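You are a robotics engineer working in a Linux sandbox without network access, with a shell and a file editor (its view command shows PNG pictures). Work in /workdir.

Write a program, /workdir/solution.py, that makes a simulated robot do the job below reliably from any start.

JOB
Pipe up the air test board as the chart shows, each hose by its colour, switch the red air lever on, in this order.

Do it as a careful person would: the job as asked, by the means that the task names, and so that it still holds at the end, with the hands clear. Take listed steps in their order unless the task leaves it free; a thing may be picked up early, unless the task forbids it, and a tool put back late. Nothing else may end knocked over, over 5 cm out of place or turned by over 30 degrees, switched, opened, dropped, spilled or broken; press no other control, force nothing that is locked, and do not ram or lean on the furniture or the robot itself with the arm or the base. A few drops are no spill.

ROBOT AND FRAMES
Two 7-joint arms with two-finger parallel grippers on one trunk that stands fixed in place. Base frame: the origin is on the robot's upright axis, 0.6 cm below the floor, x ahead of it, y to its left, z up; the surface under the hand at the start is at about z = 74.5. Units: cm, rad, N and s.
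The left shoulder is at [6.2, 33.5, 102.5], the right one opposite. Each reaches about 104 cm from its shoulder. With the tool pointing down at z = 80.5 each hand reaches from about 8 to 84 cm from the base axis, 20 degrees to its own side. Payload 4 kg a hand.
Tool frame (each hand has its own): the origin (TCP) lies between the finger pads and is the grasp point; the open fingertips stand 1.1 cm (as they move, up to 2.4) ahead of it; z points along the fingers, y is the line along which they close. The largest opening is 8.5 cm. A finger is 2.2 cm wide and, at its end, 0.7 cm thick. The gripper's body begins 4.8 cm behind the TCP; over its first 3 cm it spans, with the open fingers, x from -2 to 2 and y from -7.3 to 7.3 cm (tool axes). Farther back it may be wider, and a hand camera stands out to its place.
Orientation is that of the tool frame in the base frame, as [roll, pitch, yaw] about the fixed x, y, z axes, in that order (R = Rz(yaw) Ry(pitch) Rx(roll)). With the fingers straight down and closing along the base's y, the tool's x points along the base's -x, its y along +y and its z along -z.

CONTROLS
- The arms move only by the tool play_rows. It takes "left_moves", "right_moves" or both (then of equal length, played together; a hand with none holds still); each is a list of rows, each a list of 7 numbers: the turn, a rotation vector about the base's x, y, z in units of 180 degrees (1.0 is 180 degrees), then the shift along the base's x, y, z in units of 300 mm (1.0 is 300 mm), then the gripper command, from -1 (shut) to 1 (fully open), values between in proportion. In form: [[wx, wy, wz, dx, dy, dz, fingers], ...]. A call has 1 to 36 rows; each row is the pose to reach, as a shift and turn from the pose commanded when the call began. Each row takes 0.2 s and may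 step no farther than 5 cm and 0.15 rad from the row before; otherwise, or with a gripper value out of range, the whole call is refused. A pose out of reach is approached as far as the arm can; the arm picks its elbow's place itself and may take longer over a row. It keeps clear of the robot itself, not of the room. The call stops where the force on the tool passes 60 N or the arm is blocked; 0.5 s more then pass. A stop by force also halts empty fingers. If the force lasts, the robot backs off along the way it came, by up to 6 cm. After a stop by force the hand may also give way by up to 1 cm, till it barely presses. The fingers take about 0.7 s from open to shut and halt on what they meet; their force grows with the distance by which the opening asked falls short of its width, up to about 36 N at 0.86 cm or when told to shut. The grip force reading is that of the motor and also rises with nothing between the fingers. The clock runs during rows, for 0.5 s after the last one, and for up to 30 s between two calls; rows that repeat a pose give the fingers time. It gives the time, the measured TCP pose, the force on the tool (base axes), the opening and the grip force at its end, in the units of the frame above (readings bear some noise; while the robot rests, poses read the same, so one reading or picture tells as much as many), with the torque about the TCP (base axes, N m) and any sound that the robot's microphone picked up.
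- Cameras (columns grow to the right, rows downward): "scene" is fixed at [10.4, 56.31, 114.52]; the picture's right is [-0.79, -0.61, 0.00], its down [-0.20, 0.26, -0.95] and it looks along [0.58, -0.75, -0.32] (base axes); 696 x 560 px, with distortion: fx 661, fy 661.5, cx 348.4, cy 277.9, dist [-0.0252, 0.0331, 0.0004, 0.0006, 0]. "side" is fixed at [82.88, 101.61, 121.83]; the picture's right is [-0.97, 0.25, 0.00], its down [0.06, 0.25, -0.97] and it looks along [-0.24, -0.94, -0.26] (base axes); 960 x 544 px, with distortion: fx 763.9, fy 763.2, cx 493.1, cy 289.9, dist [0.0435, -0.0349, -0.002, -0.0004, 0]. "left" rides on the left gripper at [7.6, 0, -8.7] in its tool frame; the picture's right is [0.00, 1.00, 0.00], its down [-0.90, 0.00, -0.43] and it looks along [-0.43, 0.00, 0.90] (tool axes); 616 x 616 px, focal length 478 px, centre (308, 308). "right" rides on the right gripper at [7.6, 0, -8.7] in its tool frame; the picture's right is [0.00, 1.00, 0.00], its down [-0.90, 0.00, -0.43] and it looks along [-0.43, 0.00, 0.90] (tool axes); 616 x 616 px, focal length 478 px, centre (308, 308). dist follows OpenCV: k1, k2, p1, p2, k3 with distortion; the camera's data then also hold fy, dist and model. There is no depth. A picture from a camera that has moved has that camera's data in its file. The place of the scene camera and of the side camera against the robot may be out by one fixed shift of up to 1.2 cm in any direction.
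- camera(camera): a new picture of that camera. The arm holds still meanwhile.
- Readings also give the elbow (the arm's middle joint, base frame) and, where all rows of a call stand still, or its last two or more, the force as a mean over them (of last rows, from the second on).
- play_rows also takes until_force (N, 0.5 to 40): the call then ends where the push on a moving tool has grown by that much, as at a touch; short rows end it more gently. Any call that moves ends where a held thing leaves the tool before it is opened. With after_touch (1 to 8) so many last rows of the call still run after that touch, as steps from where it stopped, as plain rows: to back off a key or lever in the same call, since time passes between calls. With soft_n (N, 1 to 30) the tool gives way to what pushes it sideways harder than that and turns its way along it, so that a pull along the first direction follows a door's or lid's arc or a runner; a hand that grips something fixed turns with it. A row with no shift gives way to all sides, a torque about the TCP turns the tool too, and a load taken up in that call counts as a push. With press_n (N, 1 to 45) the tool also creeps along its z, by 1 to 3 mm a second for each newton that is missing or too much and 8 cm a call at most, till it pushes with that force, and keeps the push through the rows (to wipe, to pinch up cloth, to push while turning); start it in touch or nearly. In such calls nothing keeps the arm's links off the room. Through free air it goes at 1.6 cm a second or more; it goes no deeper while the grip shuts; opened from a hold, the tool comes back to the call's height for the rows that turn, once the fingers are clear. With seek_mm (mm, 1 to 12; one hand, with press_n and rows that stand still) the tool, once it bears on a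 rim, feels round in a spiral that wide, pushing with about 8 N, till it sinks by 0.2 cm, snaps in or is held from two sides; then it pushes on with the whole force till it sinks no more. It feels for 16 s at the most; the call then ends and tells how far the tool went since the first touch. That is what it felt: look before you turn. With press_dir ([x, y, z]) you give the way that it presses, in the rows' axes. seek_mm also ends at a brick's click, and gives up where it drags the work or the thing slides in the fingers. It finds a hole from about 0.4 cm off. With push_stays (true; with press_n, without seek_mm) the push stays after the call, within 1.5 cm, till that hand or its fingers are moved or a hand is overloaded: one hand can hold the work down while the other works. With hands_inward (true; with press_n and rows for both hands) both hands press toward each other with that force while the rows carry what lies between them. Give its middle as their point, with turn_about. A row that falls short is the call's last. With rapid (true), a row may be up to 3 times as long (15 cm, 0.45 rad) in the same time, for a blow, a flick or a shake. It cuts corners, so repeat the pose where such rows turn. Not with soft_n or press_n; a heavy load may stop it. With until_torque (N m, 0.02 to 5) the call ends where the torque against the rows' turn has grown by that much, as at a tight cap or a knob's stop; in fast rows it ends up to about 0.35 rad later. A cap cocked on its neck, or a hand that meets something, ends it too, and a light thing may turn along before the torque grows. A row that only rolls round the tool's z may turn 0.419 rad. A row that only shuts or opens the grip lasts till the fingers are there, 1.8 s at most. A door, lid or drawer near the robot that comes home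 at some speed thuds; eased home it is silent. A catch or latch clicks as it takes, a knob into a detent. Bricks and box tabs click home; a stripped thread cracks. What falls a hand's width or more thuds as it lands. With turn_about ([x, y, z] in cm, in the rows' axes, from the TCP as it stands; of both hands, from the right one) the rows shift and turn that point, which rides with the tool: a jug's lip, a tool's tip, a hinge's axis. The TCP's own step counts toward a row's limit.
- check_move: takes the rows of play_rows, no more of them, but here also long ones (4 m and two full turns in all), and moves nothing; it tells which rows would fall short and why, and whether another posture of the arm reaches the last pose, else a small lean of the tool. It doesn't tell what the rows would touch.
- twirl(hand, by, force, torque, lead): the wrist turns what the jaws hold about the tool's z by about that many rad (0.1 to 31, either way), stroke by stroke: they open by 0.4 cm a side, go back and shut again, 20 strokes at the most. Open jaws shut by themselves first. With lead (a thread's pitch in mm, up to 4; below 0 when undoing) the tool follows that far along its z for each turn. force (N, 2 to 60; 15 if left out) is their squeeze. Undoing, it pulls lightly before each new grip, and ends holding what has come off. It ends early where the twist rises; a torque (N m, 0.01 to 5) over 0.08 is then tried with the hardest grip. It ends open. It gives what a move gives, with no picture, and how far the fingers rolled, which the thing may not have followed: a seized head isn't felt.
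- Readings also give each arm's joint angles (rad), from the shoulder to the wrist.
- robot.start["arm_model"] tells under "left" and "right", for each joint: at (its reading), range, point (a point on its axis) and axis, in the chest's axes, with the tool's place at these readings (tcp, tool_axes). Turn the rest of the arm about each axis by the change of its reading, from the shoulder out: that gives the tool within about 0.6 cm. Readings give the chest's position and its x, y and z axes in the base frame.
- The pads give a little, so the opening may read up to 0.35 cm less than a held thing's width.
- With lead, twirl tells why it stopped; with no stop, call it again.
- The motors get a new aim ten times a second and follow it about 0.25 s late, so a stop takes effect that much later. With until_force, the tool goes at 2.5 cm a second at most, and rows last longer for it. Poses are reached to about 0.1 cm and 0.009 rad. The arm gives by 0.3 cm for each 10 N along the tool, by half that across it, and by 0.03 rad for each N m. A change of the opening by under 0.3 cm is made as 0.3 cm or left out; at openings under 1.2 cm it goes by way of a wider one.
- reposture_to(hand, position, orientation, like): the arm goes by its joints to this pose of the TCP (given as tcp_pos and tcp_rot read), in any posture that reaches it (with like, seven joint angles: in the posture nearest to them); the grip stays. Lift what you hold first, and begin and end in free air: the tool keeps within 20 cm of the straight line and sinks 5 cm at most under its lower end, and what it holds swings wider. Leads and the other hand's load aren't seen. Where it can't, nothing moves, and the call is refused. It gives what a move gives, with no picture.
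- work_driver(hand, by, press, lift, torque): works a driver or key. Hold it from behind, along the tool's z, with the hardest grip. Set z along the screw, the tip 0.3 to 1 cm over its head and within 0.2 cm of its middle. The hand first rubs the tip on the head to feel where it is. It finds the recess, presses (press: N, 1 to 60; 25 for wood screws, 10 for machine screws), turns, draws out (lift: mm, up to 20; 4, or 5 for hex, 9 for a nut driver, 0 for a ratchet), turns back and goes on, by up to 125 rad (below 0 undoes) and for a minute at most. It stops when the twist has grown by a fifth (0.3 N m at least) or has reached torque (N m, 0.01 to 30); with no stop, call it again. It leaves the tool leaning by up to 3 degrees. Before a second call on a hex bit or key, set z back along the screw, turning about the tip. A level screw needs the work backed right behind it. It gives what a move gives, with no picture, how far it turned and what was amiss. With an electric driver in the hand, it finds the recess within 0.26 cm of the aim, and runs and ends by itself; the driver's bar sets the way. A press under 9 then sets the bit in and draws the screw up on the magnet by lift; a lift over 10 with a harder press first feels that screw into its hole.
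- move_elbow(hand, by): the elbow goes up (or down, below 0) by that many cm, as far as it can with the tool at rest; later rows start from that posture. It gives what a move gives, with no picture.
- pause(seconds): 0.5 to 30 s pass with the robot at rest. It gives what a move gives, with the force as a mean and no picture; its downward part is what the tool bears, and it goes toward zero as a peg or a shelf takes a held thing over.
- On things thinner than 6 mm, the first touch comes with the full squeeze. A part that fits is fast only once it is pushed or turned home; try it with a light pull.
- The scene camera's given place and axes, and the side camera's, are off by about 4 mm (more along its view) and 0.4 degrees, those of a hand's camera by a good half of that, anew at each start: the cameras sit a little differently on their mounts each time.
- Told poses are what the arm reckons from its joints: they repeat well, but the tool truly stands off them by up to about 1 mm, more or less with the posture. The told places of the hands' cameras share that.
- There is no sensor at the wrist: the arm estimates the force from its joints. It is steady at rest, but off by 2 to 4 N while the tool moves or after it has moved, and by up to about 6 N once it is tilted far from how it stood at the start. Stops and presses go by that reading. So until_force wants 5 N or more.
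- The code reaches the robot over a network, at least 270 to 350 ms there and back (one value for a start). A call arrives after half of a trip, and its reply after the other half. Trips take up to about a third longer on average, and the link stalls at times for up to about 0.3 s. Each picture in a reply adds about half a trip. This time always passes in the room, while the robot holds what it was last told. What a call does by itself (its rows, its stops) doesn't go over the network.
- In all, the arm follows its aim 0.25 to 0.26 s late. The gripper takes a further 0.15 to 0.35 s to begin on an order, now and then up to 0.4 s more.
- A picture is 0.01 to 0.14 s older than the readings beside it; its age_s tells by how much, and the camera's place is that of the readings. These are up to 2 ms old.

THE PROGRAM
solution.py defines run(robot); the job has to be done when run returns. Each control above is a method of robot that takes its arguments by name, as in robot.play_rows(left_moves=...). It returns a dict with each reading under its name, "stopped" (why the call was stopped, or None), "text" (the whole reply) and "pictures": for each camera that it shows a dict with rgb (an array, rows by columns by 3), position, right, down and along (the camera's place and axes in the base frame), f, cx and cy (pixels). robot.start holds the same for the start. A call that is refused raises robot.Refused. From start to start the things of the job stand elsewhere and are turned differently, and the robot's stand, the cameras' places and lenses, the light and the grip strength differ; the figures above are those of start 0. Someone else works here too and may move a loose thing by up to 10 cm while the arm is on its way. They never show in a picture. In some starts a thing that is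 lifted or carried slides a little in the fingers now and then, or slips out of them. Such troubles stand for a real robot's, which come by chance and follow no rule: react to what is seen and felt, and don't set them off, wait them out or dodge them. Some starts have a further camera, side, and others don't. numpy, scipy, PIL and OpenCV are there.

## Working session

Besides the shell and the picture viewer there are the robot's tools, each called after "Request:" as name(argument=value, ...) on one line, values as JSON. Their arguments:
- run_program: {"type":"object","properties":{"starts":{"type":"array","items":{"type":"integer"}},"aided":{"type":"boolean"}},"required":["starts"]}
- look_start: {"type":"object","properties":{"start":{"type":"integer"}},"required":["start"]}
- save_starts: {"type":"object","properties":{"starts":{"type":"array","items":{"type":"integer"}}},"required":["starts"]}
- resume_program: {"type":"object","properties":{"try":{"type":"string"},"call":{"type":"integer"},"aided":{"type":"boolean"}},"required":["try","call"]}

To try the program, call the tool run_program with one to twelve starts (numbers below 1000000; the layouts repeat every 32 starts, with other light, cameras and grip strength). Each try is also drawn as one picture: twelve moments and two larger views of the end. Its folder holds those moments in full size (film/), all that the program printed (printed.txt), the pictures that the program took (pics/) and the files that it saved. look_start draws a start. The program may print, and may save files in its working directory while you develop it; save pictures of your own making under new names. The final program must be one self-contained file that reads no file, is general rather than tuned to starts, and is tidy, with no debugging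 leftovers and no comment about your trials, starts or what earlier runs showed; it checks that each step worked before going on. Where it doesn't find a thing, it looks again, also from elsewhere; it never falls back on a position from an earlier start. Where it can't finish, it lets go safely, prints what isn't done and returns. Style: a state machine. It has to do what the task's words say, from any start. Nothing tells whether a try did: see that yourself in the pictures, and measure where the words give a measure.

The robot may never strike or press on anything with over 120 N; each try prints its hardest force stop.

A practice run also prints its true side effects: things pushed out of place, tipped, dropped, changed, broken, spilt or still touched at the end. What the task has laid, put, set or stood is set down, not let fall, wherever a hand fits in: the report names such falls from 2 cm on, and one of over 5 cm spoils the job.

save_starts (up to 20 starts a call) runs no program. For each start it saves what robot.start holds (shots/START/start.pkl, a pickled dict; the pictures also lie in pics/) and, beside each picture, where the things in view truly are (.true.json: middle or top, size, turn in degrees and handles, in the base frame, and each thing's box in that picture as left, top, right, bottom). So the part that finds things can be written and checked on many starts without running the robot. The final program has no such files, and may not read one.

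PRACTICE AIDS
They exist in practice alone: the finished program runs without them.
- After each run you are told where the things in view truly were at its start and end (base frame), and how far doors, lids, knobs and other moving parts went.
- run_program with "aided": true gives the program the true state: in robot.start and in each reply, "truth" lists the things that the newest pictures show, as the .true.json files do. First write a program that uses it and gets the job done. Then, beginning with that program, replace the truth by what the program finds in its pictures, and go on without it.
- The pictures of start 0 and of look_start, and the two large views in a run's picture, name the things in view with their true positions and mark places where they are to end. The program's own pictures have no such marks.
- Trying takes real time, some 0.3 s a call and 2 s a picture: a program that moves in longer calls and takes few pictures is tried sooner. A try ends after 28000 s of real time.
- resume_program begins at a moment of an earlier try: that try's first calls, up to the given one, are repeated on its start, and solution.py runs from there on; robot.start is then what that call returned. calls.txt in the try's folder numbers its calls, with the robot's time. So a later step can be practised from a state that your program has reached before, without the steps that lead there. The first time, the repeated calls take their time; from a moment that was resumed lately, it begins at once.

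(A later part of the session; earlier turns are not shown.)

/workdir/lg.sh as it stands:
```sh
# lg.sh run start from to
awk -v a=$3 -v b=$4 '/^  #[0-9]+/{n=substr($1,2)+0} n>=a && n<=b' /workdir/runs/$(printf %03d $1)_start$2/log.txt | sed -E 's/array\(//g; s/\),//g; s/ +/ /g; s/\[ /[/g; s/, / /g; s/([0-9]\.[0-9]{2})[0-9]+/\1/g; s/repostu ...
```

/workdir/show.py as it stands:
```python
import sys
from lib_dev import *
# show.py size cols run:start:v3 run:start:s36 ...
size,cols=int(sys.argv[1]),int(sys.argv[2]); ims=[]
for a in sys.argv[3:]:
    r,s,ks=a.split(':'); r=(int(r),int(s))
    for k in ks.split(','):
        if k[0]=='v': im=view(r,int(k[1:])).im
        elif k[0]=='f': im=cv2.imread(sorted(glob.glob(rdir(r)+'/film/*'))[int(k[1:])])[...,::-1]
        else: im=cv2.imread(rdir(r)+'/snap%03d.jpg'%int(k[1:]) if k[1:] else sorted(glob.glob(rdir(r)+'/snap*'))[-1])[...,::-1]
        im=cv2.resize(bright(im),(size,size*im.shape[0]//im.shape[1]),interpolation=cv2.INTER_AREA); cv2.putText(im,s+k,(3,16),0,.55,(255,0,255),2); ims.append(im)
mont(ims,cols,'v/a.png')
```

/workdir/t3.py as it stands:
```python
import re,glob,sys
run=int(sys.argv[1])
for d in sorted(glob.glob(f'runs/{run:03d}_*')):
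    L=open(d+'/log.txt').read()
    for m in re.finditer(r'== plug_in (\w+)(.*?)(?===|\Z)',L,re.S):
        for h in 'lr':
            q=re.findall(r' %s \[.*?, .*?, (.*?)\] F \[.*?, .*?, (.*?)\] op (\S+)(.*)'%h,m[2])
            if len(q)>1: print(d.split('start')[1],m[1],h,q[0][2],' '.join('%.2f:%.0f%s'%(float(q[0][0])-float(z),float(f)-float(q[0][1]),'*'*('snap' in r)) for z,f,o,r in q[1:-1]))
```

Request:
run_program(starts=[1,19,4,28,29,30,31,34,35,38,50,51], aided=true)

```text
start 1: the program ran to its end; ended at 1183 s after 525 calls; force stops 0; side effects: none; picture: runs/019_start1/film.png
truly, at the start (base frame, cm): yellow hose middle [61.9, 8.0, 75.1]; yellow hose plug middle [53.2, 11.5, 75.3], turned -94.0 degrees; yellow hose plug middle [52.7, 5.9, 75.3], turned -94.0 degrees; blue hose middle [52.6, 13.8, 75.1]; blue hose plug middle [45.5, 16.7, 75.3], turned -117.0 degrees; blue hose plug middle [43.0, 11.7, 75.3], turned -116.0 degrees; green hose middle [69.8, 33.9, 75.1]; green hose plug middle [60.5, 32.7, 75.3], turned -65.0 degrees; green hose plug middle [62.9, 27.6, 75.3], turned -66.0 degrees; red hose middle [47.3, -29.0, 76.0]; red hose plug middle [40.6, -23.6, 75.3], turned -73.0 degrees; red hose plug middle [42.3, -28.9, 75.3], turned -72.0 degrees; black hose middle [69.4, -46.5, 75.1]; black hose plug middle [61.2, -42.0, 75.3], turned -102.0 degrees; black hose plug middle [60.0, -47.5, 75.3], turned -102.0 degrees; red air lever middle [61.2, -2.9, 80.7], turned to 0.0 degrees (shut 0.0, open 90.0)
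truly, at the end (base frame, cm): yellow hose middle [55.8, -10.6, 88.8]; yellow hose plug middle [59.4, -6.5, 80.0], turned -161.0 degrees; yellow hose plug middle [51.3, -13.3, 80.0], turned -121.0 degrees; blue hose middle [60.5, -6.8, 87.7]; blue hose plug middle [67.3, -8.9, 80.0], turned -170.0 degrees; blue hose plug middle [51.4, -4.5, 80.0], turned -154.0 degrees; green hose middle [54.8, -14.7, 88.6]; green hose plug middle [59.2, -20.1, 80.0], turned 128.0 degrees; green hose plug middle [51.4, -8.9, 80.0], turned 137.0 degrees; red hose middle [59.5, -21.4, 84.3]; red hose plug middle [51.3, -17.7, 80.1], turned -12.0 degrees; red hose plug middle [67.1, -22.9, 80.1], turned -136.0 degrees; black hose middle [55.2, -23.1, 89.0]; black hose plug middle [51.2, -22.1, 80.0], turned 1.0 degrees; black hose plug middle [59.1, -24.6, 80.2], turned 3.0 degrees; red air lever middle [59.4, -1.1, 80.7], turned to 90.0 degrees (shut 0.0, open 90.0)
truly, parts that move: red air lever turns from 0 (shut) to 90 (open) degrees: 0 at the start, 0 to 90 on the way, 90 at the end
All hoses are piped up and the air is on.
piped 5 air True

start 19: the program ran to its end; ended at 1245 s after 553 calls; force stops 0; side effects: none; picture: runs/019_start19/film.png
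truly, at the start (base frame, cm): yellow hose middle [48.0, 12.5, 74.5]; yellow hose plug middle [42.7, 12.8, 74.0], turned -110.0 degrees; yellow hose plug middle [40.8, 7.5, 74.0], turned -110.0 degrees; blue hose middle [56.3, 30.6, 73.8]; blue hose plug middle [47.1, 28.7, 74.0], turned -61.0 degrees; blue hose plug middle [49.9, 23.8, 74.0], turned -61.0 degrees; green hose middle [55.5, 46.6, 73.8]; green hose plug middle [46.8, 43.1, 74.0], turned -51.0 degrees; green hose plug middle [50.3, 38.8, 74.0], turned -51.0 degrees; red hose middle [53.8, -17.7, 74.7]; red hose plug middle [44.2, -16.7, 74.0], turned -70.0 degrees; red hose plug middle [46.1, -22.0, 74.0], turned -70.0 degrees; black hose middle [54.3, -37.7, 73.8]; black hose plug middle [47.6, -31.1, 74.0], turned -117.0 degrees; black hose plug middle [45.0, -36.1, 74.0], turned -117.0 degrees; red air lever middle [62.3, 7.8, 79.4], turned to 0.0 degrees (shut 0.0, open 90.0)
truly, at the end (base frame, cm): yellow hose middle [60.6, 1.1, 83.8]; yellow hose plug middle [60.6, 4.1, 78.7], turned -152.0 degrees; yellow hose plug middle [52.7, -2.9, 78.7], turned -103.0 degrees; blue hose middle [60.4, 3.5, 86.9]; blue hose plug middle [68.6, 1.9, 78.7], turned 177.0 degrees; blue hose plug middle [52.5, 5.9, 78.7], turned -150.0 degrees; green hose middle [56.4, -4.2, 87.3]; green hose plug middle [60.8, -9.5, 78.7], turned 129.0 degrees; green hose plug middle [52.6, 1.5, 78.7], turned 148.0 degrees; red hose middle [61.0, -10.8, 86.7]; red hose plug middle [52.8, -7.3, 78.7], turned 13.0 degrees; red hose plug middle [68.9, -12.1, 78.7], turned -7.0 degrees; black hose middle [57.0, -12.5, 87.6]; black hose plug middle [52.9, -11.7, 78.7], turned 7.0 degrees; black hose plug middle [60.9, -13.9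, 78.7], turned 2.0 degrees; red air lever middle [60.5, 9.6, 79.4], turned to 90.0 degrees (shut 0.0, open 90.0)
truly, parts that move: red air lever turns from 0 (shut) to 90 (open) degrees: 0 at the start, 0 to 90 on the way, 90 at the end
#452 black line_up: the right hand has lost its hold
All hoses are piped up and the air is on.
piped 5 air True

start 4: the program ran to its end; ended at 1330 s after 594 calls; force stops 0; side effects: none; picture: runs/019_start4/film.png
truly, at the start (base frame, cm): yellow hose middle [54.9, -17.9, 74.7]; yellow hose plug middle [48.6, -14.5, 74.1], turned -126.0 degrees; yellow hose plug middle [45.3, -19.1, 74.1], turned -125.0 degrees; blue hose middle [84.7, 0.1, 73.9]; blue hose plug middle [75.2, -0.3, 74.1], turned -71.0 degrees; blue hose plug middle [77.4, -5.5, 74.1], turned -71.0 degrees; green hose middle [82.3, 8.6, 73.9]; green hose plug middle [73.3, 11.0, 74.1], turned -88.0 degrees; green hose plug middle [73.3, 5.4, 74.1], turned -87.0 degrees; red hose middle [59.9, -54.7, 73.9]; red hose plug middle [52.4, -49.0, 74.1], turned -110.0 degrees; red hose plug middle [50.5, -54.3, 74.1], turned -110.0 degrees; black hose middle [67.3, -62.5, 73.9]; black hose plug middle [58.5, -59.3, 74.1], turned -94.0 degrees; black hose plug middle [58.1, -64.8, 74.1], turned -94.0 degrees; red air lever middle [69.5, -22.4, 79.5], turned to 0.0 degrees (shut 0.0, open 90.0)
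truly, at the end (base frame, cm): yellow hose middle [60.7, -29.8, 86.8]; yellow hose plug middle [57.8, -30.7, 78.8], turned 61.0 degrees; yellow hose plug middle [67.0, -25.6, 78.8], turned 18.0 degrees; blue hose middle [67.3, -25.3, 87.0]; blue hose plug middle [59.6, -22.1, 78.8], turned -26.0 degrees; blue hose plug middle [74.3, -29.5, 78.8], turned -19.0 degrees; green hose middle [61.0, -32.8, 87.3]; green hose plug middle [64.2, -38.9, 78.8], turned 86.0 degrees; green hose plug middle [58.7, -26.4, 78.8], turned 123.0 degrees; red hose middle [64.3, -38.8, 87.0]; red hose plug middle [56.9, -35.0, 78.8], turned -4.0 degrees; red hose plug middle [71.5, -43.2, 78.8], turned -12.0 degrees; black hose middle [59.9, -40.9, 87.7]; black hose plug middle [56.0, -39.3, 78.8], turned -21.0 degrees; black hose plug middle [63.4, -43.3, 78.8], turned -14.0 degrees; red air lever middle [68.1, -20.3, 79.5], turned to 90.0 degrees (shut 0.0, open 90.0)
truly, parts that move: red air lever turns from 0 (shut) to 90 (open) degrees: 0 at the start, 0 to 90 on the way, 90 at the end
#283 green carry: a move was stopped (stopped in row 11 (left hand): the held thing left the tool; the commanded pose is now the measured one)
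All hoses are piped up and the air is on.
piped 5 air True

start 28: the program ran to its end; ended at 1382 s after 606 calls; force stops 0; side effects: none; picture: runs/019_start28/film.png
truly, at the start (base frame, cm): yellow hose middle [69.8, 14.6, 74.3]; yellow hose plug middle [60.6, 18.1, 74.5], turned -94.0 degrees; yellow hose plug middle [61.1, 10.4, 74.5], turned -83.0 degrees; blue hose middle [52.5, 14.3, 74.3]; blue hose plug middle [43.5, 16.5, 74.5], turned -86.0 degrees; blue hose plug middle [43.5, 10.9, 74.5], turned -86.0 degrees; green hose middle [64.9, 35.6, 74.3]; green hose plug middle [57.7, 41.5, 74.5], turned -112.0 degrees; green hose plug middle [55.5, 36.3, 74.5], turned -112.0 degrees; red hose middle [55.2, -34.0, 74.3]; red hose plug middle [49.9, -26.2, 74.5], turned -128.0 degrees; red hose plug middle [46.4, -30.7, 74.5], turned -128.0 degrees; black hose middle [63.2, -39.6, 74.4]; black hose plug middle [53.9, -40.8, 74.6], turned -64.0 degrees; black hose plug middle [56.2, -45.9, 74.5], turned -65.0 degrees; red air lever middle [64.5, 3.6, 79.9], turned to 0.0 degrees (shut 0.0, open 90.0)
truly, at the end (base frame, cm): yellow hose middle [58.9, -3.6, 88.0]; yellow hose plug middle [54.5, -6.7, 79.2], turned 54.0 degrees; yellow hose plug middle [62.6, -0.1, 79.3], turned -13.0 degrees; blue hose middle [62.5, -0.6, 87.4]; blue hose plug middle [70.6, -2.6, 79.2], turned -176.0 degrees; blue hose plug middle [54.7, 2.1, 79.2], turned -159.0 degrees; green hose middle [57.8, -8.2, 87.8]; green hose plug middle [62.3, -13.6, 79.3], turned 135.0 degrees; green hose plug middle [54.6, -2.3, 79.2], turned 153.0 degrees; red hose middle [62.3, -13.6, 87.4]; red hose plug middle [54.4, -11.1, 79.2], turned 23.0 degrees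; red hose plug middle [70.3, -16.6, 79.2], turned 5.0 degrees; black hose middle [58.3, -16.5, 88.2]; black hose plug middle [54.3, -15.5, 79.2], turned 7.0 degrees; black hose plug middle [62.2, -18.1, 79.2], turned 3.0 degrees; red air lever middle [62.8, 5.4, 79.9], turned to 90.0 degrees (shut 0.0, open 90.0)
truly, parts that move: red air lever turns from 0 (shut) to 90 (open) degrees: 0 at the start, 0 to 90 on the way, 90 at the end
#265 green line_up: a move was stopped (stopped in row 14 (left hand): the held thing left the tool; the commanded pose is now the measured one)
#300 green carry: the right hand has lost its hold
All hoses are piped up and the air is on.
piped 5 air True

start 29: the program ran to its end; ended at 1274 s after 564 calls; force stops 1, the hardest at 60 N; side effects: none; picture: runs/019_start29/film.png
truly, at the start (base frame, cm): yellow hose middle [54.8, 6.8, 77.7]; yellow hose plug middle [49.2, 13.7, 75.6], turned -120.0 degrees; yellow hose plug middle [46.4, 8.8, 75.6], turned -120.0 degrees; blue hose middle [72.5, 20.6, 75.3]; blue hose plug middle [63.3, 22.6, 75.6], turned -85.0 degrees; blue hose plug middle [63.7, 17.1, 75.6], turned -85.0 degrees; green hose middle [57.2, 24.8, 75.3]; green hose plug middle [49.3, 28.6, 75.6], turned -108.0 degrees; green hose plug middle [47.6, 23.2, 75.6], turned -108.0 degrees; red hose middle [74.8, -33.0, 75.3]; red hose plug middle [69.0, -25.6, 75.6], turned -125.0 degrees; red hose plug middle [65.8, -30.1, 75.6], turned -125.0 degrees; black hose middle [74.8, -41.9, 75.3]; black hose plug middle [66.8, -37.2, 75.6], turned -103.0 degrees; black hose plug middle [65.5, -42.6, 75.6], turned -103.0 degrees; red air lever middle [68.2, 5.1, 81.0], turned to 0.0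 degrees (shut 0.0, open 90.0)
truly, at the end (base frame, cm): yellow hose middle [62.1, -0.6, 88.9]; yellow hose plug middle [66.3, 1.5, 80.3], turned -155.0 degrees; yellow hose plug middle [57.9, -4.8, 80.3], turned -132.0 degrees; blue hose middle [66.3, 1.7, 88.5]; blue hose plug middle [74.1, -1.2, 80.3], turned 176.0 degrees; blue hose plug middle [58.4, 4.0, 80.3], turned -165.0 degrees; green hose middle [61.3, -7.1, 88.6]; green hose plug middle [65.5, -12.1, 80.3], turned -177.0 degrees; green hose plug middle [58.1, -0.4, 80.3], turned -180.0 degrees; red hose middle [65.4, -12.0, 88.4]; red hose plug middle [57.6, -9.2, 80.3], turned 10.0 degrees; red hose plug middle [73.3, -15.2, 80.3], turned -4.0 degrees; black hose middle [61.4, -14.8, 89.2]; black hose plug middle [57.4, -13.6, 80.3], turned 6.0 degrees; black hose plug middle [65.2, -16.5, 80.3], turned -1.0 degrees; red air lever middle [66.6, 7.0, 81.0], turned to 90.0 degrees (shut 0.0, open 90.0)
truly, parts that move: red air lever turns from 0 (shut) to 90 (open) degrees: 0 at the start, 0 to 90 on the way, 90 at the end
#237 green take: the right hand has lost its hold
All hoses are piped up and the air is on.
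piped 5 air True

start 30: the program ran to its end; ended at 1244 s after 543 calls; force stops 0; side effects: none; picture: runs/019_start30/film.png
truly, at the start (base frame, cm): yellow hose middle [63.1, 19.8, 75.6]; yellow hose plug middle [54.0, 20.6, 75.0], turned -81.0 degrees; yellow hose plug middle [55.0, 15.0, 74.9], turned -81.0 degrees; blue hose middle [63.3, 34.6, 74.6]; blue hose plug middle [53.9, 34.6, 74.9], turned -72.0 degrees; blue hose plug middle [55.6, 29.2, 74.9], turned -73.0 degrees; green hose middle [71.3, 41.2, 74.6]; green hose plug middle [63.6, 46.7, 74.9], turned -108.0 degrees; green hose plug middle [61.9, 41.3, 74.9], turned -108.0 degrees; red hose middle [56.5, -11.5, 75.4]; red hose plug middle [50.2, -4.9, 74.9], turned -86.0 degrees; red hose plug middle [50.6, -10.5, 74.9], turned -85.0 degrees; black hose middle [63.7, -21.0, 74.6]; black hose plug middle [54.8, -18.1, 74.9], turned -91.0 degrees; black hose plug middle [54.7, -23.7, 74.9], turned -91.0 degrees; red air lever middle [74.3, 12.5, 80.3], turned to 0.0 degrees (shut 0.0, open 90.0)
truly, at the end (base frame, cm): yellow hose middle [67.8, 7.0, 88.3]; yellow hose plug middle [71.9, 9.2, 79.6], turned -163.0 degrees; yellow hose plug middle [62.9, 3.9, 79.6], turned -138.0 degrees; blue hose middle [71.8, 8.9, 87.8]; blue hose plug middle [79.4, 5.6, 79.6], turned 172.0 degrees; blue hose plug middle [64.4, 12.5, 79.6], turned -160.0 degrees; green hose middle [65.7, 1.8, 88.0]; green hose plug middle [69.6, -4.2, 79.6], turned 120.0 degrees; green hose plug middle [63.7, 8.2, 79.6], turned 159.0 degrees; red hose middle [67.3, -6.2, 84.2]; red hose plug middle [77.0, -8.2, 79.6], turned 177.0 degrees; red hose plug middle [62.2, -0.5, 79.6], turned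 -91.0 degrees; black hose middle [65.1, -6.4, 88.5]; black hose plug middle [61.4, -4.8, 79.6], turned 1.0 degrees; black hose plug middle [68.9, -8.5, 79.6], turned -15.0 degrees; red air lever middle [72.9, 14.6, 80.3], turned to 90.0 degrees (shut 0.0, open 90.0)
truly, parts that move: red air lever turns from 0 (shut) to 90 (open) degrees: 0 at the start, 0 to 90 on the way, 90 at the end
All hoses are piped up and the air is on.
piped 5 air True

start 31: the program ran to its end; ended at 1197 s after 531 calls; force stops 0; side effects: none; picture: runs/019_start31/film.png
truly, at the start (base frame, cm): yellow hose middle [54.8, 10.0, 74.3]; yellow hose plug middle [48.4, 8.3, 74.4], turned -87.0 degrees; yellow hose plug middle [48.6, 2.7, 74.4], turned -87.0 degrees; blue hose middle [75.6, 23.5, 74.1]; blue hose plug middle [67.5, 28.3, 74.4], turned -103.0 degrees; blue hose plug middle [66.2, 22.9, 74.4], turned -103.0 degrees; green hose middle [51.3, 19.0, 74.1]; green hose plug middle [44.4, 25.3, 74.4], turned -116.0 degrees; green hose plug middle [42.0, 20.3, 74.4], turned -116.0 degrees; red hose middle [61.8, -22.2, 75.2]; red hose plug middle [52.6, -24.5, 74.4], turned -50.0 degrees; red hose plug middle [56.1, -28.9, 74.5], turned -53.0 degrees; black hose middle [75.5, -38.7, 74.1]; black hose plug middle [66.2, -39.9, 74.4], turned -66.0 degrees; black hose plug middle [68.5, -45.0, 74.4], turned -66.0 degrees; red air lever middle [68.8, 4.9, 79.8], turned to 0.0 degrees (shut 0.0, open 90.0)
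truly, at the end (base frame, cm): yellow hose middle [66.4, -1.5, 86.3]; yellow hose plug middle [67.4, 1.1, 79.1], turned -134.0 degrees; yellow hose plug middle [60.2, -6.5, 79.1], turned -79.0 degrees; blue hose middle [67.8, 0.5, 87.2]; blue hose plug middle [75.6, -0.4, 79.1], turned -170.0 degrees; blue hose plug middle [59.3, 2.3, 79.1], turned -162.0 degrees; green hose middle [63.9, -7.6, 87.6]; green hose plug middle [68.8, -12.5, 79.1], turned 134.0 degrees; green hose plug middle [59.7, -2.1, 79.1], turned 165.0 degrees; red hose middle [68.8, -14.1, 87.0]; red hose plug middle [60.6, -10.9, 79.1], turned 1.0 degrees; red hose plug middle [77.0, -14.3, 79.1], turned -13.0 degrees; black hose middle [65.2, -15.8, 88.0]; black hose plug middle [61.0, -15.3, 79.1], turned 9.0 degrees; black hose plug middle [69.2, -16.8, 79.1], turned 8.0 degrees; red air lever middle [66.9, 6.5, 79.8], turned to 90.0 degrees (shut 0.0, open 90.0)
truly, parts that move: red air lever turns from 0 (shut) to 90 (open) degrees: 0 at the start, 0 to 90 on the way, 90 at the end
All hoses are piped up and the air is on.
piped 5 air True

start 34: the program ran to its end; ended at 1391 s after 614 calls; force stops 0; side effects: none; picture: runs/019_start34/film.png
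truly, at the start (base frame, cm): yellow hose middle [60.7, 10.9, 75.0]; yellow hose plug middle [51.8, 12.2, 74.1], turned -86.0 degrees; yellow hose plug middle [52.4, 6.6, 73.9], turned -85.0 degrees; blue hose middle [74.6, 33.8, 73.7]; blue hose plug middle [65.2, 31.8, 74.0], turned -58.0 degrees; blue hose plug middle [69.2, 25.6, 73.9], turned -51.0 degrees; green hose middle [71.2, 36.6, 73.9]; green hose plug middle [63.4, 42.0, 73.9], turned -107.0 degrees; green hose plug middle [61.8, 36.6, 74.0], turned -108.0 degrees; red hose middle [62.6, -21.1, 74.3]; red hose plug middle [53.9, -17.8, 73.9], turned -61.0 degrees; red hose plug middle [56.6, -22.7, 73.9], turned -61.0 degrees; black hose middle [61.8, -27.5, 73.7]; black hose plug middle [53.0, -30.8, 73.9], turned -52.0 degrees; black hose plug middle [56.4, -35.2, 73.9], turned -52.0 degrees; red air lever middle [71.0, 7.3, 79.3], turned to 0.0 degrees (shut 0.0, open 90.0)
truly, at the end (base frame, cm): yellow hose middle [66.8, 0.2, 87.2]; yellow hose plug middle [69.8, 3.3, 78.6], turned -153.0 degrees; yellow hose plug middle [63.1, -4.7, 78.6], turned -118.0 degrees; blue hose middle [69.9, 3.1, 86.8]; blue hose plug middle [78.1, 2.5, 78.6], turned -174.0 degrees; blue hose plug middle [61.6, 3.9, 78.6], turned -160.0 degrees; green hose middle [66.7, -5.3, 87.1]; green hose plug middle [62.4, -0.4, 78.6], turned -13.0 degrees; green hose plug middle [72.2, -10.0, 78.6], turned -40.0 degrees; red hose middle [72.7, -11.7, 83.7]; red hose plug middle [63.9, -9.1, 78.6], turned -14.0 degrees; red hose plug middle [80.5, -11.3, 78.6], turned -120.0 degrees; black hose middle [68.8, -13.5, 87.5]; black hose plug middle [64.6, -13.4, 78.6], turned 8.0 degrees; black hose plug middle [72.9,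 -14.4, 78.6], turned 10.0 degrees; red air lever middle [68.9, 8.7, 79.3], turned to 90.0 degrees (shut 0.0, open 90.0)
truly, parts that move: red air lever turns from 0 (shut) to 90 (open) degrees: 0 at the start, 0 to 90 on the way, 90 at the end
#241 green let_go: the right hand has lost its hold
#407 red plug_in: the right hand fell short of its aim
All hoses are piped up and the air is on.
piped 5 air True

start 35: the program ran to its end; ended at 1247 s after 565 calls; force stops 0; side effects: none; picture: runs/019_start35/film.png
truly, at the start (base frame, cm): yellow hose middle [50.8, 15.6, 75.0]; yellow hose plug middle [41.6, 14.4, 74.7], turned -66.0 degrees; yellow hose plug middle [44.0, 9.3, 74.5], turned -65.0 degrees; blue hose middle [67.5, 25.8, 74.2]; blue hose plug middle [58.1, 26.3, 74.5], turned -75.0 degrees; blue hose plug middle [59.5, 20.9, 74.5], turned -76.0 degrees; green hose middle [59.9, 32.9, 74.2]; green hose plug middle [52.7, 38.8, 74.5], turned -112.0 degrees; green hose plug middle [50.6, 33.6, 74.5], turned -112.0 degrees; red hose middle [51.6, -19.9, 74.2]; red hose plug middle [43.9, -13.8, 74.5], turned -100.0 degrees; red hose plug middle [43.0, -19.3, 74.5], turned -99.0 degrees; black hose middle [68.4, -32.3, 74.2]; black hose plug middle [59.2, -34.4, 74.5], turned -60.0 degrees; black hose plug middle [62.0, -39.2, 74.5], turned -60.0 degrees; red air lever middle [64.4, 9.1, 79.9], turned to 0.0 degrees (shut 0.0, open 90.0)
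truly, at the end (base frame, cm): yellow hose middle [58.8, 2.0, 88.0]; yellow hose plug middle [62.6, 5.5, 79.2], turned -155.0 degrees; yellow hose plug middle [54.5, -1.2, 79.2], turned -129.0 degrees; blue hose middle [62.5, 4.9, 87.4]; blue hose plug middle [70.6, 3.1, 79.2], turned -176.0 degrees; blue hose plug middle [54.7, 7.6, 79.2], turned -146.0 degrees; green hose middle [57.6, -2.6, 87.7]; green hose plug middle [62.4, -8.1, 79.2], turned 127.0 degrees; green hose plug middle [54.6, 3.2, 79.2], turned 150.0 degrees; red hose middle [63.1, -8.3, 87.1]; red hose plug middle [54.4, -5.6, 79.2], turned 21.0 degrees; red hose plug middle [70.3, -11.0, 79.2], turned 3.0 degrees; black hose middle [58.5, -10.9, 88.1]; black hose plug middle [54.4, -10.0, 79.2], turned -5.0 degrees; black hose plug middle [62.3, -12.5, 79.2], turned -7.0 degrees; red air lever middle [62.7, 11.0, 79.9], turned to 90.0 degrees (shut 0.0, open 90.0)
truly, parts that move: red air lever turns from 0 (shut) to 90 (open) degrees: 0 at the start, 0 to 90 on the way, 90 at the end
#233 green let_go: the right hand has lost its hold
All hoses are piped up and the air is on.
piped 5 air True

start 38: the program ran to its end; ended at 1288 s after 561 calls; force stops 0; side effects: none; picture: runs/019_start38/film.png
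truly, at the start (base frame, cm): yellow hose middle [53.4, 7.5, 74.7]; yellow hose plug middle [44.8, 9.8, 74.7], turned -94.0 degrees; yellow hose plug middle [44.3, 4.2, 74.7], turned -95.0 degrees; blue hose middle [60.4, 13.7, 74.5]; blue hose plug middle [51.1, 15.0, 74.7], turned -81.0 degrees; blue hose plug middle [52.0, 9.5, 74.7], turned -81.0 degrees; green hose middle [61.0, 35.1, 74.5]; green hose plug middle [51.6, 34.4, 74.7], turned -69.0 degrees; green hose plug middle [53.6, 29.2, 74.7], turned -69.0 degrees; red hose middle [59.7, -35.9, 74.5]; red hose plug middle [50.7, -33.1, 74.7], turned -90.0 degrees; red hose plug middle [50.7, -38.7, 74.7], turned -90.0 degrees; black hose middle [52.4, -42.8, 74.5]; black hose plug middle [42.7, -44.1, 74.7], turned -58.0 degrees; black hose plug middle [45.7, -48.8, 74.7], turned -58.0 degrees; red air lever middle [63.0, -3.4, 80.1], turned to 0.0 degrees (shut 0.0, open 90.0)
truly, at the end (base frame, cm): yellow hose middle [58.2, -10.6, 88.1]; yellow hose plug middle [61.1, -7.1, 79.5], turned -161.0 degrees; yellow hose plug middle [53.1, -13.8, 79.5], turned -121.0 degrees; blue hose middle [61.0, -7.6, 87.6]; blue hose plug middle [69.1, -9.5, 79.4], turned -179.0 degrees; blue hose plug middle [53.2, -5.0, 79.4], turned -169.0 degrees; green hose middle [57.3, -15.0, 88.0]; green hose plug middle [53.1, -9.4, 79.4], turned -38.0 degrees; green hose plug middle [60.9, -20.7, 79.4], turned -39.0 degrees; red hose middle [61.0, -21.2, 87.6]; red hose plug middle [68.9, -23.5, 79.4], turned -167.0 degrees; red hose plug middle [53.0, -18.2, 79.4], turned -147.0 degrees; black hose middle [57.9, -24.0, 88.2]; black hose plug middle [52.9, -22.6, 79.4], turned -7.0 degrees; black hose plug middle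 [60.9, -25.1, 79.4], turned -3.0 degrees; red air lever middle [61.2, -1.6, 80.1], turned to 90.0 degrees (shut 0.0, open 90.0)
truly, parts that move: red air lever turns from 0 (shut) to 90 (open) degrees: 0 at the start, 0 to 90 on the way, 90 at the end
#216 green pick: a move was stopped (stopped in row 7 (left hand): the held thing left the tool; the commanded pose is now the measured one)
All hoses are piped up and the air is on.
piped 5 air True

start 50: the program ran to its end; ended at 1217 s after 553 calls; force stops 0; side effects: none; picture: runs/019_start50/film.png
truly, at the start (base frame, cm): yellow hose middle [60.6, 9.6, 74.8]; yellow hose plug middle [52.5, 11.4, 75.1], turned -100.0 degrees; yellow hose plug middle [51.5, 5.9, 75.1], turned -99.0 degrees; blue hose middle [61.8, 21.7, 74.8]; blue hose plug middle [52.4, 21.8, 75.1], turned -73.0 degrees; blue hose plug middle [54.0, 16.4, 75.1], turned -74.0 degrees; green hose middle [83.0, 33.1, 74.8]; green hose plug middle [74.3, 36.5, 75.1], turned -95.0 degrees; green hose plug middle [73.9, 31.0, 75.1], turned -95.0 degrees; red hose middle [60.8, -32.3, 74.8]; red hose plug middle [52.7, -27.4, 75.1], turned -104.0 degrees; red hose plug middle [51.4, -32.9, 75.1], turned -104.0 degrees; black hose middle [63.6, -51.3, 74.8]; black hose plug middle [58.0, -43.8, 75.1], turned -126.0 degrees; black hose plug middle [54.7, -48.4, 75.1], turned -126.0 degrees; red air lever middle [70.6, -0.4, 80.5], turned to 0.0 degrees (shut 0.0, open 90.0)
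truly, at the end (base frame, cm): yellow hose middle [65.2, -6.2, 88.1]; yellow hose plug middle [68.2, -3.7, 79.8], turned -161.0 degrees; yellow hose plug middle [59.1, -8.9, 79.8], turned -111.0 degrees; blue hose middle [68.0, -4.1, 88.0]; blue hose plug middle [75.6, -7.5, 79.8], turned 174.0 degrees; blue hose plug middle [60.7, -0.3, 79.8], turned 178.0 degrees; green hose middle [62.2, -10.9, 88.3]; green hose plug middle [65.7, -17.1, 79.8], turned 90.0 degrees; green hose plug middle [59.9, -4.6, 79.8], turned 131.0 degrees; red hose middle [65.6, -17.1, 87.9]; red hose plug middle [58.3, -13.3, 79.8], turned 0.0 degrees; red hose plug middle [73.0, -21.2, 79.8], turned -15.0 degrees; black hose middle [61.3, -19.3, 88.7]; black hose plug middle [57.5, -17.6, 79.8], turned 7.0 degrees; black hose plug middle [64.9, -21.4, 79.8], turned -10.0 degrees; red air lever middle [69.2, 1.6, 80.5], turned to 90.0 degrees (shut 0.0, open 90.0)
truly, parts that move: red air lever turns from 0 (shut) to 90 (open) degrees: 0 at the start, 0 to 90 on the way, 90 at the end
All hoses are piped up and the air is on.
piped 5 air True

start 51: the program ran to its end; ended at 1238 s after 560 calls; force stops 0; side effects: none; picture: runs/019_start51/film.png
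truly, at the start (base frame, cm): yellow hose middle [48.0, 12.5, 76.0]; yellow hose plug middle [42.7, 12.8, 75.5], turned -110.0 degrees; yellow hose plug middle [40.8, 7.5, 75.5], turned -110.0 degrees; blue hose middle [56.3, 30.6, 75.3]; blue hose plug middle [47.1, 28.7, 75.5], turned -61.0 degrees; blue hose plug middle [49.9, 23.8, 75.5], turned -61.0 degrees; green hose middle [55.5, 46.6, 75.3]; green hose plug middle [46.8, 43.1, 75.5], turned -51.0 degrees; green hose plug middle [50.3, 38.8, 75.5], turned -51.0 degrees; red hose middle [53.8, -17.7, 76.2]; red hose plug middle [44.2, -16.7, 75.5], turned -70.0 degrees; red hose plug middle [46.1, -22.0, 75.5], turned -70.0 degrees; black hose middle [54.3, -37.7, 75.3]; black hose plug middle [47.6, -31.1, 75.5], turned -117.0 degrees; black hose plug middle [45.0, -36.1, 75.5], turned -117.0 degrees; red air lever middle [62.3, 7.8, 80.9], turned to 0.0 degrees (shut 0.0, open 90.0)
truly, at the end (base frame, cm): yellow hose middle [59.6, 0.7, 87.3]; yellow hose plug middle [60.6, 4.1, 80.2], turned -120.0 degrees; yellow hose plug middle [52.7, -2.9, 80.2], turned 177.0 degrees; blue hose middle [60.7, 3.8, 88.4]; blue hose plug middle [68.6, 1.9, 80.2], turned -176.0 degrees; blue hose plug middle [52.5, 5.9, 80.2], turned -147.0 degrees; green hose middle [56.4, -4.2, 88.8]; green hose plug middle [60.8, -9.5, 80.2], turned 131.0 degrees; green hose plug middle [52.6, 1.5, 80.2], turned 151.0 degrees; red hose middle [61.0, -10.7, 88.2]; red hose plug middle [52.8, -7.3, 80.2], turned 13.0 degrees; red hose plug middle [68.9, -12.1, 80.2], turned -7.0 degrees; black hose middle [56.9, -12.5, 89.1]; black hose plug middle [52.9, -11.7, 80.2], turned 2.0 degrees; black hose plug middle [60.9, -13.9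, 80.2], turned -1.0 degrees; red air lever middle [60.5, 9.6, 80.9], turned to 90.0 degrees (shut 0.0, open 90.0)
truly, parts that move: red air lever turns from 0 (shut) to 90 (open) degrees: 0 at the start, 0 to 90 on the way, 90 at the end
#242 green let_go: the right hand has lost its hold
All hoses are piped up and the air is on.
piped 5 air True
```

```bash
cd /workdir; cp -r src src_v3; sh lg.sh 19 35 226 236 150; echo ....; sh lg.sh 19 51 238 243 150; echo ....; sh lg.sh 19 34 237 242 150; echo ....; sh lg.sh 18 5 229 234 150; echo ....; grep -n "passed its limit" runs/019_start29/log.txt | cut -c1-260; python3 t3.py 19 | grep -E "^1 black r"
```

```text
 #226 play t508 r [37.55 -8.83 86.84] F [0.1 -3.7 0.8] op 8.53 q [-0.38 1.23 -0.21 2.15 1.84 -1.32 0.33] 
 #227 view 42 right
 #228 play t510 r [41.93 -8.79 87.45] F [0.0 -2.2 0.7] op 8.53 q [-0.36 1.2 -0.23 2.02 1.85 -1.35 0.17] 
 #229 view 43 right
 fit_plug 3 [39.47 -2.52 89.42] [0.14 0.54 -0.83] 0.76 err [0.07 -0.22 0.22]
 fit_plug 1 [39.52 -2.45 89.34] [0.16 0.56 -0.81] 0.84 err [0.12 -0.15 0.14]
 fit_plug 1 [39.46 -2.44 89.42] [0.14 0.53 -0.83] 0.88 err [0.06 -0.14 0.22]
 fit_plug 1 [39.48 -2.52 89.45] [0.14 0.54 -0.83] 0.93 err [0.08 -0.22 0.25]
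 fit_plug 3 [39.47 -2.52 89.42] [0.14 0.54 -0.83] 0.76 err [0.07 -0.22 0.22]
 find_free_plug in tool [5.5 -5.6 19.4] [-0.53 -0.17 0.83] bend 90 err [0.07 -0.22 0.22] exp err [0.18 0.3 0.34]
 #230 play t513 r [41.9 -8.82 87.45] F [0.8 -2.1 1.0] op 3.6 q [-0.36 1.2 -0.23 2.03 1.84 -1.35 0.18] 
 #231 play t516 r [39.35 -4.3 90.28] F [-0.1 -2.4 0.9] op 3.6 q [-0.29 1.13 -0.29 2.17 1.7 -1.28 0.28] 
 #232 play t518 r [39.35 -4.32 90.3] F [0.0 -2.3 1.0] op 1.48 q [-0.29 1.13 -0.29 2.17 1.7 -1.28 0.28] 
== let_go green (next call 233)
 #233 play t520 l [29.7 7.94 104.05] F [2.4 1.1 0.4] op 1.4 q [0.54 0.12 -0.3 1.76 0.04 1.27 0.68] 
 #233 play t520 r [39.58 -2.99 99.75] F [-0.6 -1.1 -0.7] op 0.43 q [0.08 0.36 -0.05 2.13 1.87 -1.03 -0.77] 
 HELD right [-2.83 -0.06 1.44] tilt true 11 est 0
!! SETBACK the right hand has lost its hold
== regain green (next call 235)
 #236 play t523 l [29.68 7.45 104.04] F [0.9 0.8 -1.5] op 1.4 q [0.55 0.13 -0.31 1.75 0.04 1.27 0.67] 
 #236 play t523 r [39.53 -3.41 99.77] F [1.1 -1.1 -0.2] op 0.43 q [0.07 0.36 -0.05 2.13 1.88 -1.04 -0.77] 
== let_go green (next call 237)
....
 #238 view 43 right
 fit_plug 3 [37.54 -2.16 90.25] [0.11 0.55 -0.83] 0.9 err [0.04 0.04 -0.05]
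 fit_plug 1 [37.42 -2.38 90.32] [0.13 0.57 -0.81] 0.93 err [-0.08 -0.18 0.02]
 fit_plug 1 [37.56 -2.11 90.25] [0.09 0.53 -0.84] 0.88 err [0.06 0.09 -0.05]
 fit_plug 1 [37.56 -2.25 90.28] [0.11 0.56 -0.82] 0.86 err [0.06 -0.05 -0.02]
 fit_plug 3 [37.54 -2.16 90.25] [0.11 0.55 -0.83] 0.9 err [0.04 0.04 -0.05]
 find_free_plug in tool [5.6 -5.3 18.5] [-0.54 -0.13 0.83] bend 90 err [0.04 0.04 -0.05] exp err [0.19 0.2 0.1 ]
 #239 play t533 r [39.93 -8.81 88.22] F [-1.8 1.7 -1.6] op 3.6 q [-0.39 1.18 -0.24 2.11 1.83 -1.31 0.19] 
 #240 play t535 r [37.43 -3.92 91.13] F [-0.3 1.3 -1.2] op 3.6 q [-0.31 1.14 -0.32 2.23 1.69 -1.26 0.29] 
 #241 play t537 r [37.44 -3.95 91.12] F [-0.4 1.4 -1.1] op 1.48 q [-0.31 1.14 -0.32 2.23 1.69 -1.26 0.29] 
== let_go green (next call 242)
 #242 play t539 l [27.8 7.94 104.88] F [0.2 -1.5 0.2] op 1.36 q [0.59 0.08 -0.29 1.77 0.03 1.29 0.65] 
 #242 play t539 r [37.7 -2.98 100.58] F [-0.8 0.7 -1.3] op 0.48 q [0.08 0.31 -0.06 2.17 1.87 -1.03 -0.78] 
 HELD right [-2.21 0. 2.04] tilt true 13 est 0
!! SETBACK the right hand has lost its hold
== regain green (next call 244)
....
 #237 view 43 right
 fit_plug 3 [43.95 -2.13 88.7 ] [0.13 0.57 -0.81] 0.86 err [0.05 -0.13 0.1 ]
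 fit_plug 1 [43.87 -2.3 88.7 ] [0.17 0.62 -0.77] 0.91 err [-0.03 -0.3 0.1 ]
 fit_plug 1 [43.97 -2. 88.65] [0.13 0.57 -0.81] 0.88 err [0.07 0. 0.05]
 fit_plug 1 [43.96 -2.22 88.77] [0.13 0.58 -0.8 ] 0.93 err [0.06 -0.22 0.17]
 fit_plug 3 [43.95 -2.12 88.69] [0.14 0.57 -0.81] 0.88 err [0.05 -0.12 0.09]
 find_free_plug in tool [5.7 -5.3 18.2] [-0.57 -0.16 0.81] bend 90 err [0.05 -0.12 0.09] exp err [0.1 0. 0.24]
 #238 play t547 r [46.29 -8.73 86.38] F [3.7 2.2 -1.6] op 3.6 q [-0.33 1.26 -0.22 1.86 1.84 -1.43 0.05] 
 #239 play t550 r [43.78 -3.91 89.53] F [3.1 -0.1 -1.6] op 3.6 q [-0.26 1.18 -0.27 2. 1.72 -1.35 0.15] 
 #240 play t552 r [43.8 -3.94 89.54] F [3.0 -0.2 -1.7] op 1.48 q [-0.26 1.18 -0.27 2. 1.72 -1.35 0.15] 
== let_go green (next call 241)
 #241 play t554 l [34.04 7.84 103.36] F [1.4 -0.1 -1.8] op 1.36 q [0.46 0.2 -0.33 1.69 0.07 1.26 0.73] 
 #241 play t554 r [44.05 -2.91 99.03] F [1.9 0.0 -0.9] op 0.44 q [0.1 0.45 -0.01 2. 1.89 -1.07 -0.8 ] 
 HELD right [-3.26 0.06 2.52] tilt true 17 est 0
!! SETBACK the right hand has lost its hold
== regain green (next call 243)
....
 #229 view 43 right
 fit_plug 3 [42.39 -2.17 89.64] [0.1 0.54 -0.84] 0.9 err [0.09 0.03 0.04]
 fit_plug 1 [42.33 -2.28 89.66] [0.13 0.57 -0.81] 0.93 err [0.03 -0.08 0.06]
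 fit_plug 1 [42.42 -2.09 89.61] [0.1 0.53 -0.84] 0.9 err [0.12 0.11 0.01]
 fit_plug 1 [42.39 -2.25 89.7 ] [0.09 0.55 -0.83] 0.93 err [0.09 -0.05 0.1 ]
 fit_plug 3 [42.39 -2.17 89.64] [0.1 0.54 -0.84] 0.9 err [0.09 0.03 0.04]
 find_free_plug in tool [5.4 -5.3 18.5] [-0.53 -0.12 0.84] bend 90 err [0.09 0.03 0.04] exp err [0.17 0.2 0.13]
 #230 play t507 r [44.73 -8.78 87.47] F [1.3 -2.2 -1.7] op 3.64 q [-0.34 1.2 -0.22 1.94 1.83 -1.39 0.05] 
 #231 play t510 r [42.29 -3.92 90.59] F [1.1 -2.7 -0.7] op 3.64 q [-0.26 1.11 -0.27 2.08 1.7 -1.32 0.12] 
 #232 play t512 r [42.31 -3.95 90.57] F [1.0 -2.7 -0.6] op 1.48 q [-0.26 1.11 -0.27 2.08 1.7 -1.32 0.12] 
== let_go green (next call 233)
 #233 play t514 l [32.57 7.91 104.3] F [-0.2 -2.1 0.0] op 1.4 q [0.47 0.17 -0.33 1.7 0.05 1.28 0.71] 
 #233 play t514 r [42.54 -3.0 100.01] F [1.9 -0.5 -1.9] op 0.48 q [0.06 0.41 -0.06 2.03 1.92 -1.05 -0.83] 
 HELD right [-2.23 -0.02 1.28] tilt true 10 est 0
!! SETBACK the right hand has lost its hold
== regain green (next call 235)
....
371:  #245 play t557 r [47.38, -39.78, 104.74] F [-1.1, 0.4, 1.5] op 2.8 q [-0.87  0.89 -0.23  1.44  2.28 -1.89 -0.57] {'stopped': 'stopped in row 12 (right hand): the force on the tool passed its limit at 60 N (the readings are from after the stop); the comma
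1 black r 1.45 0.79:4 0.91:9 1.25:9 1.30:16 1.37:20 1.50:26 1.62:22 1.61:29 1.70:28 1.70:35 1.79:33 1.78:40 1.81:39* 1.81:46 1.79:1 1.61:4 1.39:-0 1.31:-1 1.32:16 1.33:24
```

```bash
cd /workdir && for s in 35 51 34 29; do echo $s $(ls runs/019_start$s | grep snap) $(awk '/== take green/{f=1} /== let_go green/{exit} f' runs/019_start$s/log.txt | grep -o "view [0-9]*" | tr '\n' ' '); done
```

```text
35 snap234.jpg snap565.jpg view 41 view 42 view 43
51 snap243.jpg snap560.jpg view 41 view 42 view 43
34 snap242.jpg snap408.jpg snap614.jpg view 41 view 42 view 43
29 snap238.jpg snap564.jpg view 41 view 42 view 43 view 44 view 45 view 46 view 47 view 48 view 49
```

```bash
cd /workdir && sed -n 371p runs/019_start29/log.txt | cut -c120-900; sh lg.sh 19 29 228 250 150; sh lg.sh 19 34 405 416 150; python3 show.py 500 3 19:29:v41,v42,v43,s238,s 19:34:s408
```

```text
opped': 'stopped in row 12 (right hand): the force on the tool passed its limit at 60 N (the readings are from after the stop); the commanded pose is now the measured one', 'stops so far': '1, the hardest at 60 N', 'stopped in row 12 (right hand)': 'the force on the tool passed its limit at 60 N (the readings are from after the stop); the commanded pose is now the measured one'}
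 #228 play t528 l [36.57 2.0 108.75] F [-1.1 -1.7 0.9] op 1.41 q [0.56 0.31 -0.33 1.37 0.1 1.47 0.65] 
== take green (next call 229)
 #229 play t530 r [36.27 -9.04 87.72] F [0.4 -2.8 0.6] op 8.51 q [-0.35 1.1 -0.16 2.27 1.78 -1.26 0.33] 
 #230 view 41 right
 #231 play t532 r [40.76 -9.0 88.51] F [-1.3 -2.9 -0.1] op 8.51 q [-0.32 1.06 -0.17 2.14 1.78 -1.3 0.16] 
 #232 view 42 right
 #233 play t534 r [45.12 -9.03 89.0] F [-1.0 -1.1 0.3] op 8.51 q [-0.3 1.05 -0.18 2.01 1.8 -1.32 0.02] 
 #234 view 43 right
 fit_plug 3 [43.04 -2.11 90.16] [0.14 0.44 -0.88] 0.93 err [-0.06 0.19 -0.04]
 fit_plug 1 [43.03 -2.08 90.18] [0.15 0.45 -0.88] 0.93 err [-0.07 0.22 -0.02]
 fit_plug 1 [43.1 -2.06 90.15] [0.15 0.43 -0.89] 0.93 err [0. 0.24 -0.05]
 fit_plug 1 [43.04 -2.31 90.22] [0.14 0.46 -0.88] 0.93 err [-0.06 -0.01 0.02]
 fit_plug 3 [43.04 -2.11 90.16] [0.14 0.44 -0.89] 0.93 err [-0.06 0.19 -0.04]
 find_free_plug in tool [4.3 -6.2 18.6] [-0.44 -0.16 0.88] bend 90 err [-0.06 0.19 -0.04] exp err [-0.11 0.3 0.07]
 #235 play t537 r [45.21 -9.12 89.0] F [-2.0 -1.5 -0.2] op 3.65 q [-0.3 1.05 -0.18 2. 1.8 -1.32 0.02] 
 #236 play t540 r [42.81 -3.75 91.19] F [-0.5 -4.0 -0.6] op 3.65 q [-0.23 1. -0.26 2.12 1.66 -1.25 0.1 ] 
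 #237 play t542 r [42.82 -3.78 91.2] F [-0.5 -3.5 -0.8] op 0.0 q [-0.23 1. -0.26 2.11 1.66 -1.25 0.1 ] 
!! SETBACK the right hand has lost its hold
== regain green (next call 239)
 HELD right [2.73 -3.64 1.43] tilt true 34 est 28
 #240 play t546 r [42.82 -3.79 91.2] F [0.4 -2.7 -0.8] op 2.8 q [-0.23 1. -0.26 2.12 1.66 -1.25 0.11] 
 #241 play t548 r [42.66 -10.73 91.99] F [-1.3 0.0 -0.4] op 2.8 q [-0.36 0.96 -0.17 2.1 1.83 -1.34 0.05] 
 #242 play t551 r [42.7 -10.75 104.78] F [-0.4 -0.2 -2.3] op 2.8 q [-0.39 0.62 -0.21 2.1 1.85 -1.43 -0.28] 
 #243 play t552 r [42.73 -18.71 104.79] F [0.2 0.0 0.4] op 2.8 q [-0.52 0.65 -0.13 2.02 2.01 -1.58 -0.3 ] 
 #244 play t553 l [36.62 2.01 108.74] F [-1.6 0.1 -0.1] op 1.36 q [0.56 0.32 -0.33 1.36 0.1 1.48 0.65] 
 #245 play t557 r [47.38 -39.78 104.74] F [-1.1 0.4 1.5] op 2.8 q [-0.87 0.89 -0.23 1.44 2.28 -1.89 -0.57] {'stopped': 'stopped in row 12 (right hand)
== hold_out green (next call 246)
 #246 play t558 l [38.29 -3.6 107.68] F [-1.2 0.2 1.2] op 1.36 q [0.65 0.45 -0.33 1.2 0.14 1.51 0.57] {'stops so far': '1 the hardest at 60 N'}
 #247 repo t562 l [38.23 -3.59 107.78] F [-1.0 -1.6 0.2] op 1.41 q [0.84 0.43 -0.01 1.21 0.01 1.5 -0.44] {'stops so far': '1 the hardest at 60 N'}
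 #248 play t564 r [47.39 -39.77 104.75] F [-1.2 0.0 1.6] op 8.51 q [-0.87 0.89 -0.23 1.44 2.28 -1.89 -0.57] {'stops so far': '1 the hardest at 60 N'}
 #249 repo t566 r [42.99 -29.33 104.78] F [-0.1 -2.3 -0.5] op 8.51 q [-0.62 0.7 0.01 1.81 2.17 -1.81 -0.5 ] {'stops so far': '1 the hardest at 60 N'}
 #250 play t568 r [42.97 -21.1 99.25] F [-1.0 -1.5 0.4] op 8.51 q [-0.5 0.78 -0.04 1.97 2.07 -1.59 -0.37] {'stops so far': '1 the hardest at 60 N'}
 #405 play t898 l [38.75 -16.57 95.05] F [0.3 -2.0 -1.0] op 1.39 q [1.75 0.66 0.52 1.88 1.32 0.58 -2.26] 
 #405 play t898 r [48.36 -20.21 95.04] F [1.7 -0.7 -2.3] op 1.39 q [-0.26 0.63 0.06 1.84 2.15 -1.32 -0.66] 
 HELD right [0.04 -0.05 0.49] tilt true 1 est 0
== carry red (next call 406)
 #406 play t904 l [62.94 -9.31 85.8] F [1.4 -1.3 0.8] op 1.39 q [1.24 1.02 0.49 1.45 1.06 0.58 -2.09] 
 #406 play t904 r [80.34 -12.34 85.83] F [1.5 0.1 -1.7] op 1.36 q [-0.03 1.22 0.1 0.82 1.93 -1.2 -1.23] 
 HELD right [-1.83 0.28 0.74] tilt true 13 est 0
== plug_in red (next call 407)
 #407 play t906 l [62.93 -9.24 82.4] F [-0.6 -2.9 -0.1] op 1.39 q [1.26 1.09 0.52 1.45 1.08 0.53 -2.16] 
 #407 play t906 r [80.43 -11.97 83.63] F [-0.7 1.1 11.7] op 1.36 q [-0.03 1.26 0.1 0.81 1.92 -1.2 -1.21] 
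 HELD right [-1.94 0.25 0.57] tilt true 16 est 1
!! SETBACK the right hand fell short of its aim
== regain red (next call 409)
 #410 play t913 l [62.98 -9.18 86.41] F [-0.2 0.5 -0.2] op 1.39 q [1.24 1.01 0.49 1.45 1.05 0.58 -2.07] 
 #410 play t913 r [80.33 -12.18 86.33] F [0.9 -1.4 -0.9] op 1.36 q [-0.02 1.22 0.12 0.81 1.93 -1.22 -1.25] 
 #411 play t915 l [57.07 -10.22 86.47] F [1.4 -1.3 0.1] op 1.39 q [1.37 0.98 0.51 1.54 1.04 0.62 -2.15] 
 #411 play t915 r [74.41 -13.21 86.31] F [1.3 -1.3 -0.2] op 1.36 q [-0.04 1.07 0.09 1.16 1.89 -1.15 -1.04] 
 #412 play t918 l [57.02 -10.22 106.27] F [0.6 -1.3 -1.1] op 1.39 q [1.3 0.65 0.4 1.38 0.88 0.91 -1.67] 
 #412 play t918 r [74.38 -13.21 106.27] F [0.7 0.5 -1.9] op 1.36 q [-0.02 0.84 0.15 0.97 2. -1.35 -1.44] 
 #413 play t921 l [39.27 -10.19 106.28] F [2.8 -1.7 0.0] op 1.39 q [1.66 0.53 0.38 1.6 0.91 1.14 -1.93] 
 #413 play t921 r [56.64 -13.23 106.19] F [1.2 -0.6 -0.6] op 1.36 q [-0.03 0.44 0.13 1.72 1.97 -1.2 -1.1 ] 
== let_go red (next call 414)
 #414 play t923 r [56.67 -13.21 106.17] F [1.9 -0.9 -0.7] op 5.08 q [-0.03 0.44 0.13 1.72 1.97 -1.21 -1.1 ] 
 #415 play t925 r [57.8 -19.84 109.47] F [2.1 0.6 -1.0] op 5.08 q [-0.14 0.45 0.17 1.58 2.04 -1.38 -1.15] 
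 #416 play t927 r [57.82 -39.88 109.42] F [2.8 -0.3 -1.6] op 5.03 q [-0.48 0.65 0.25 1.25 2.12 -1.77 -1.05] 
```

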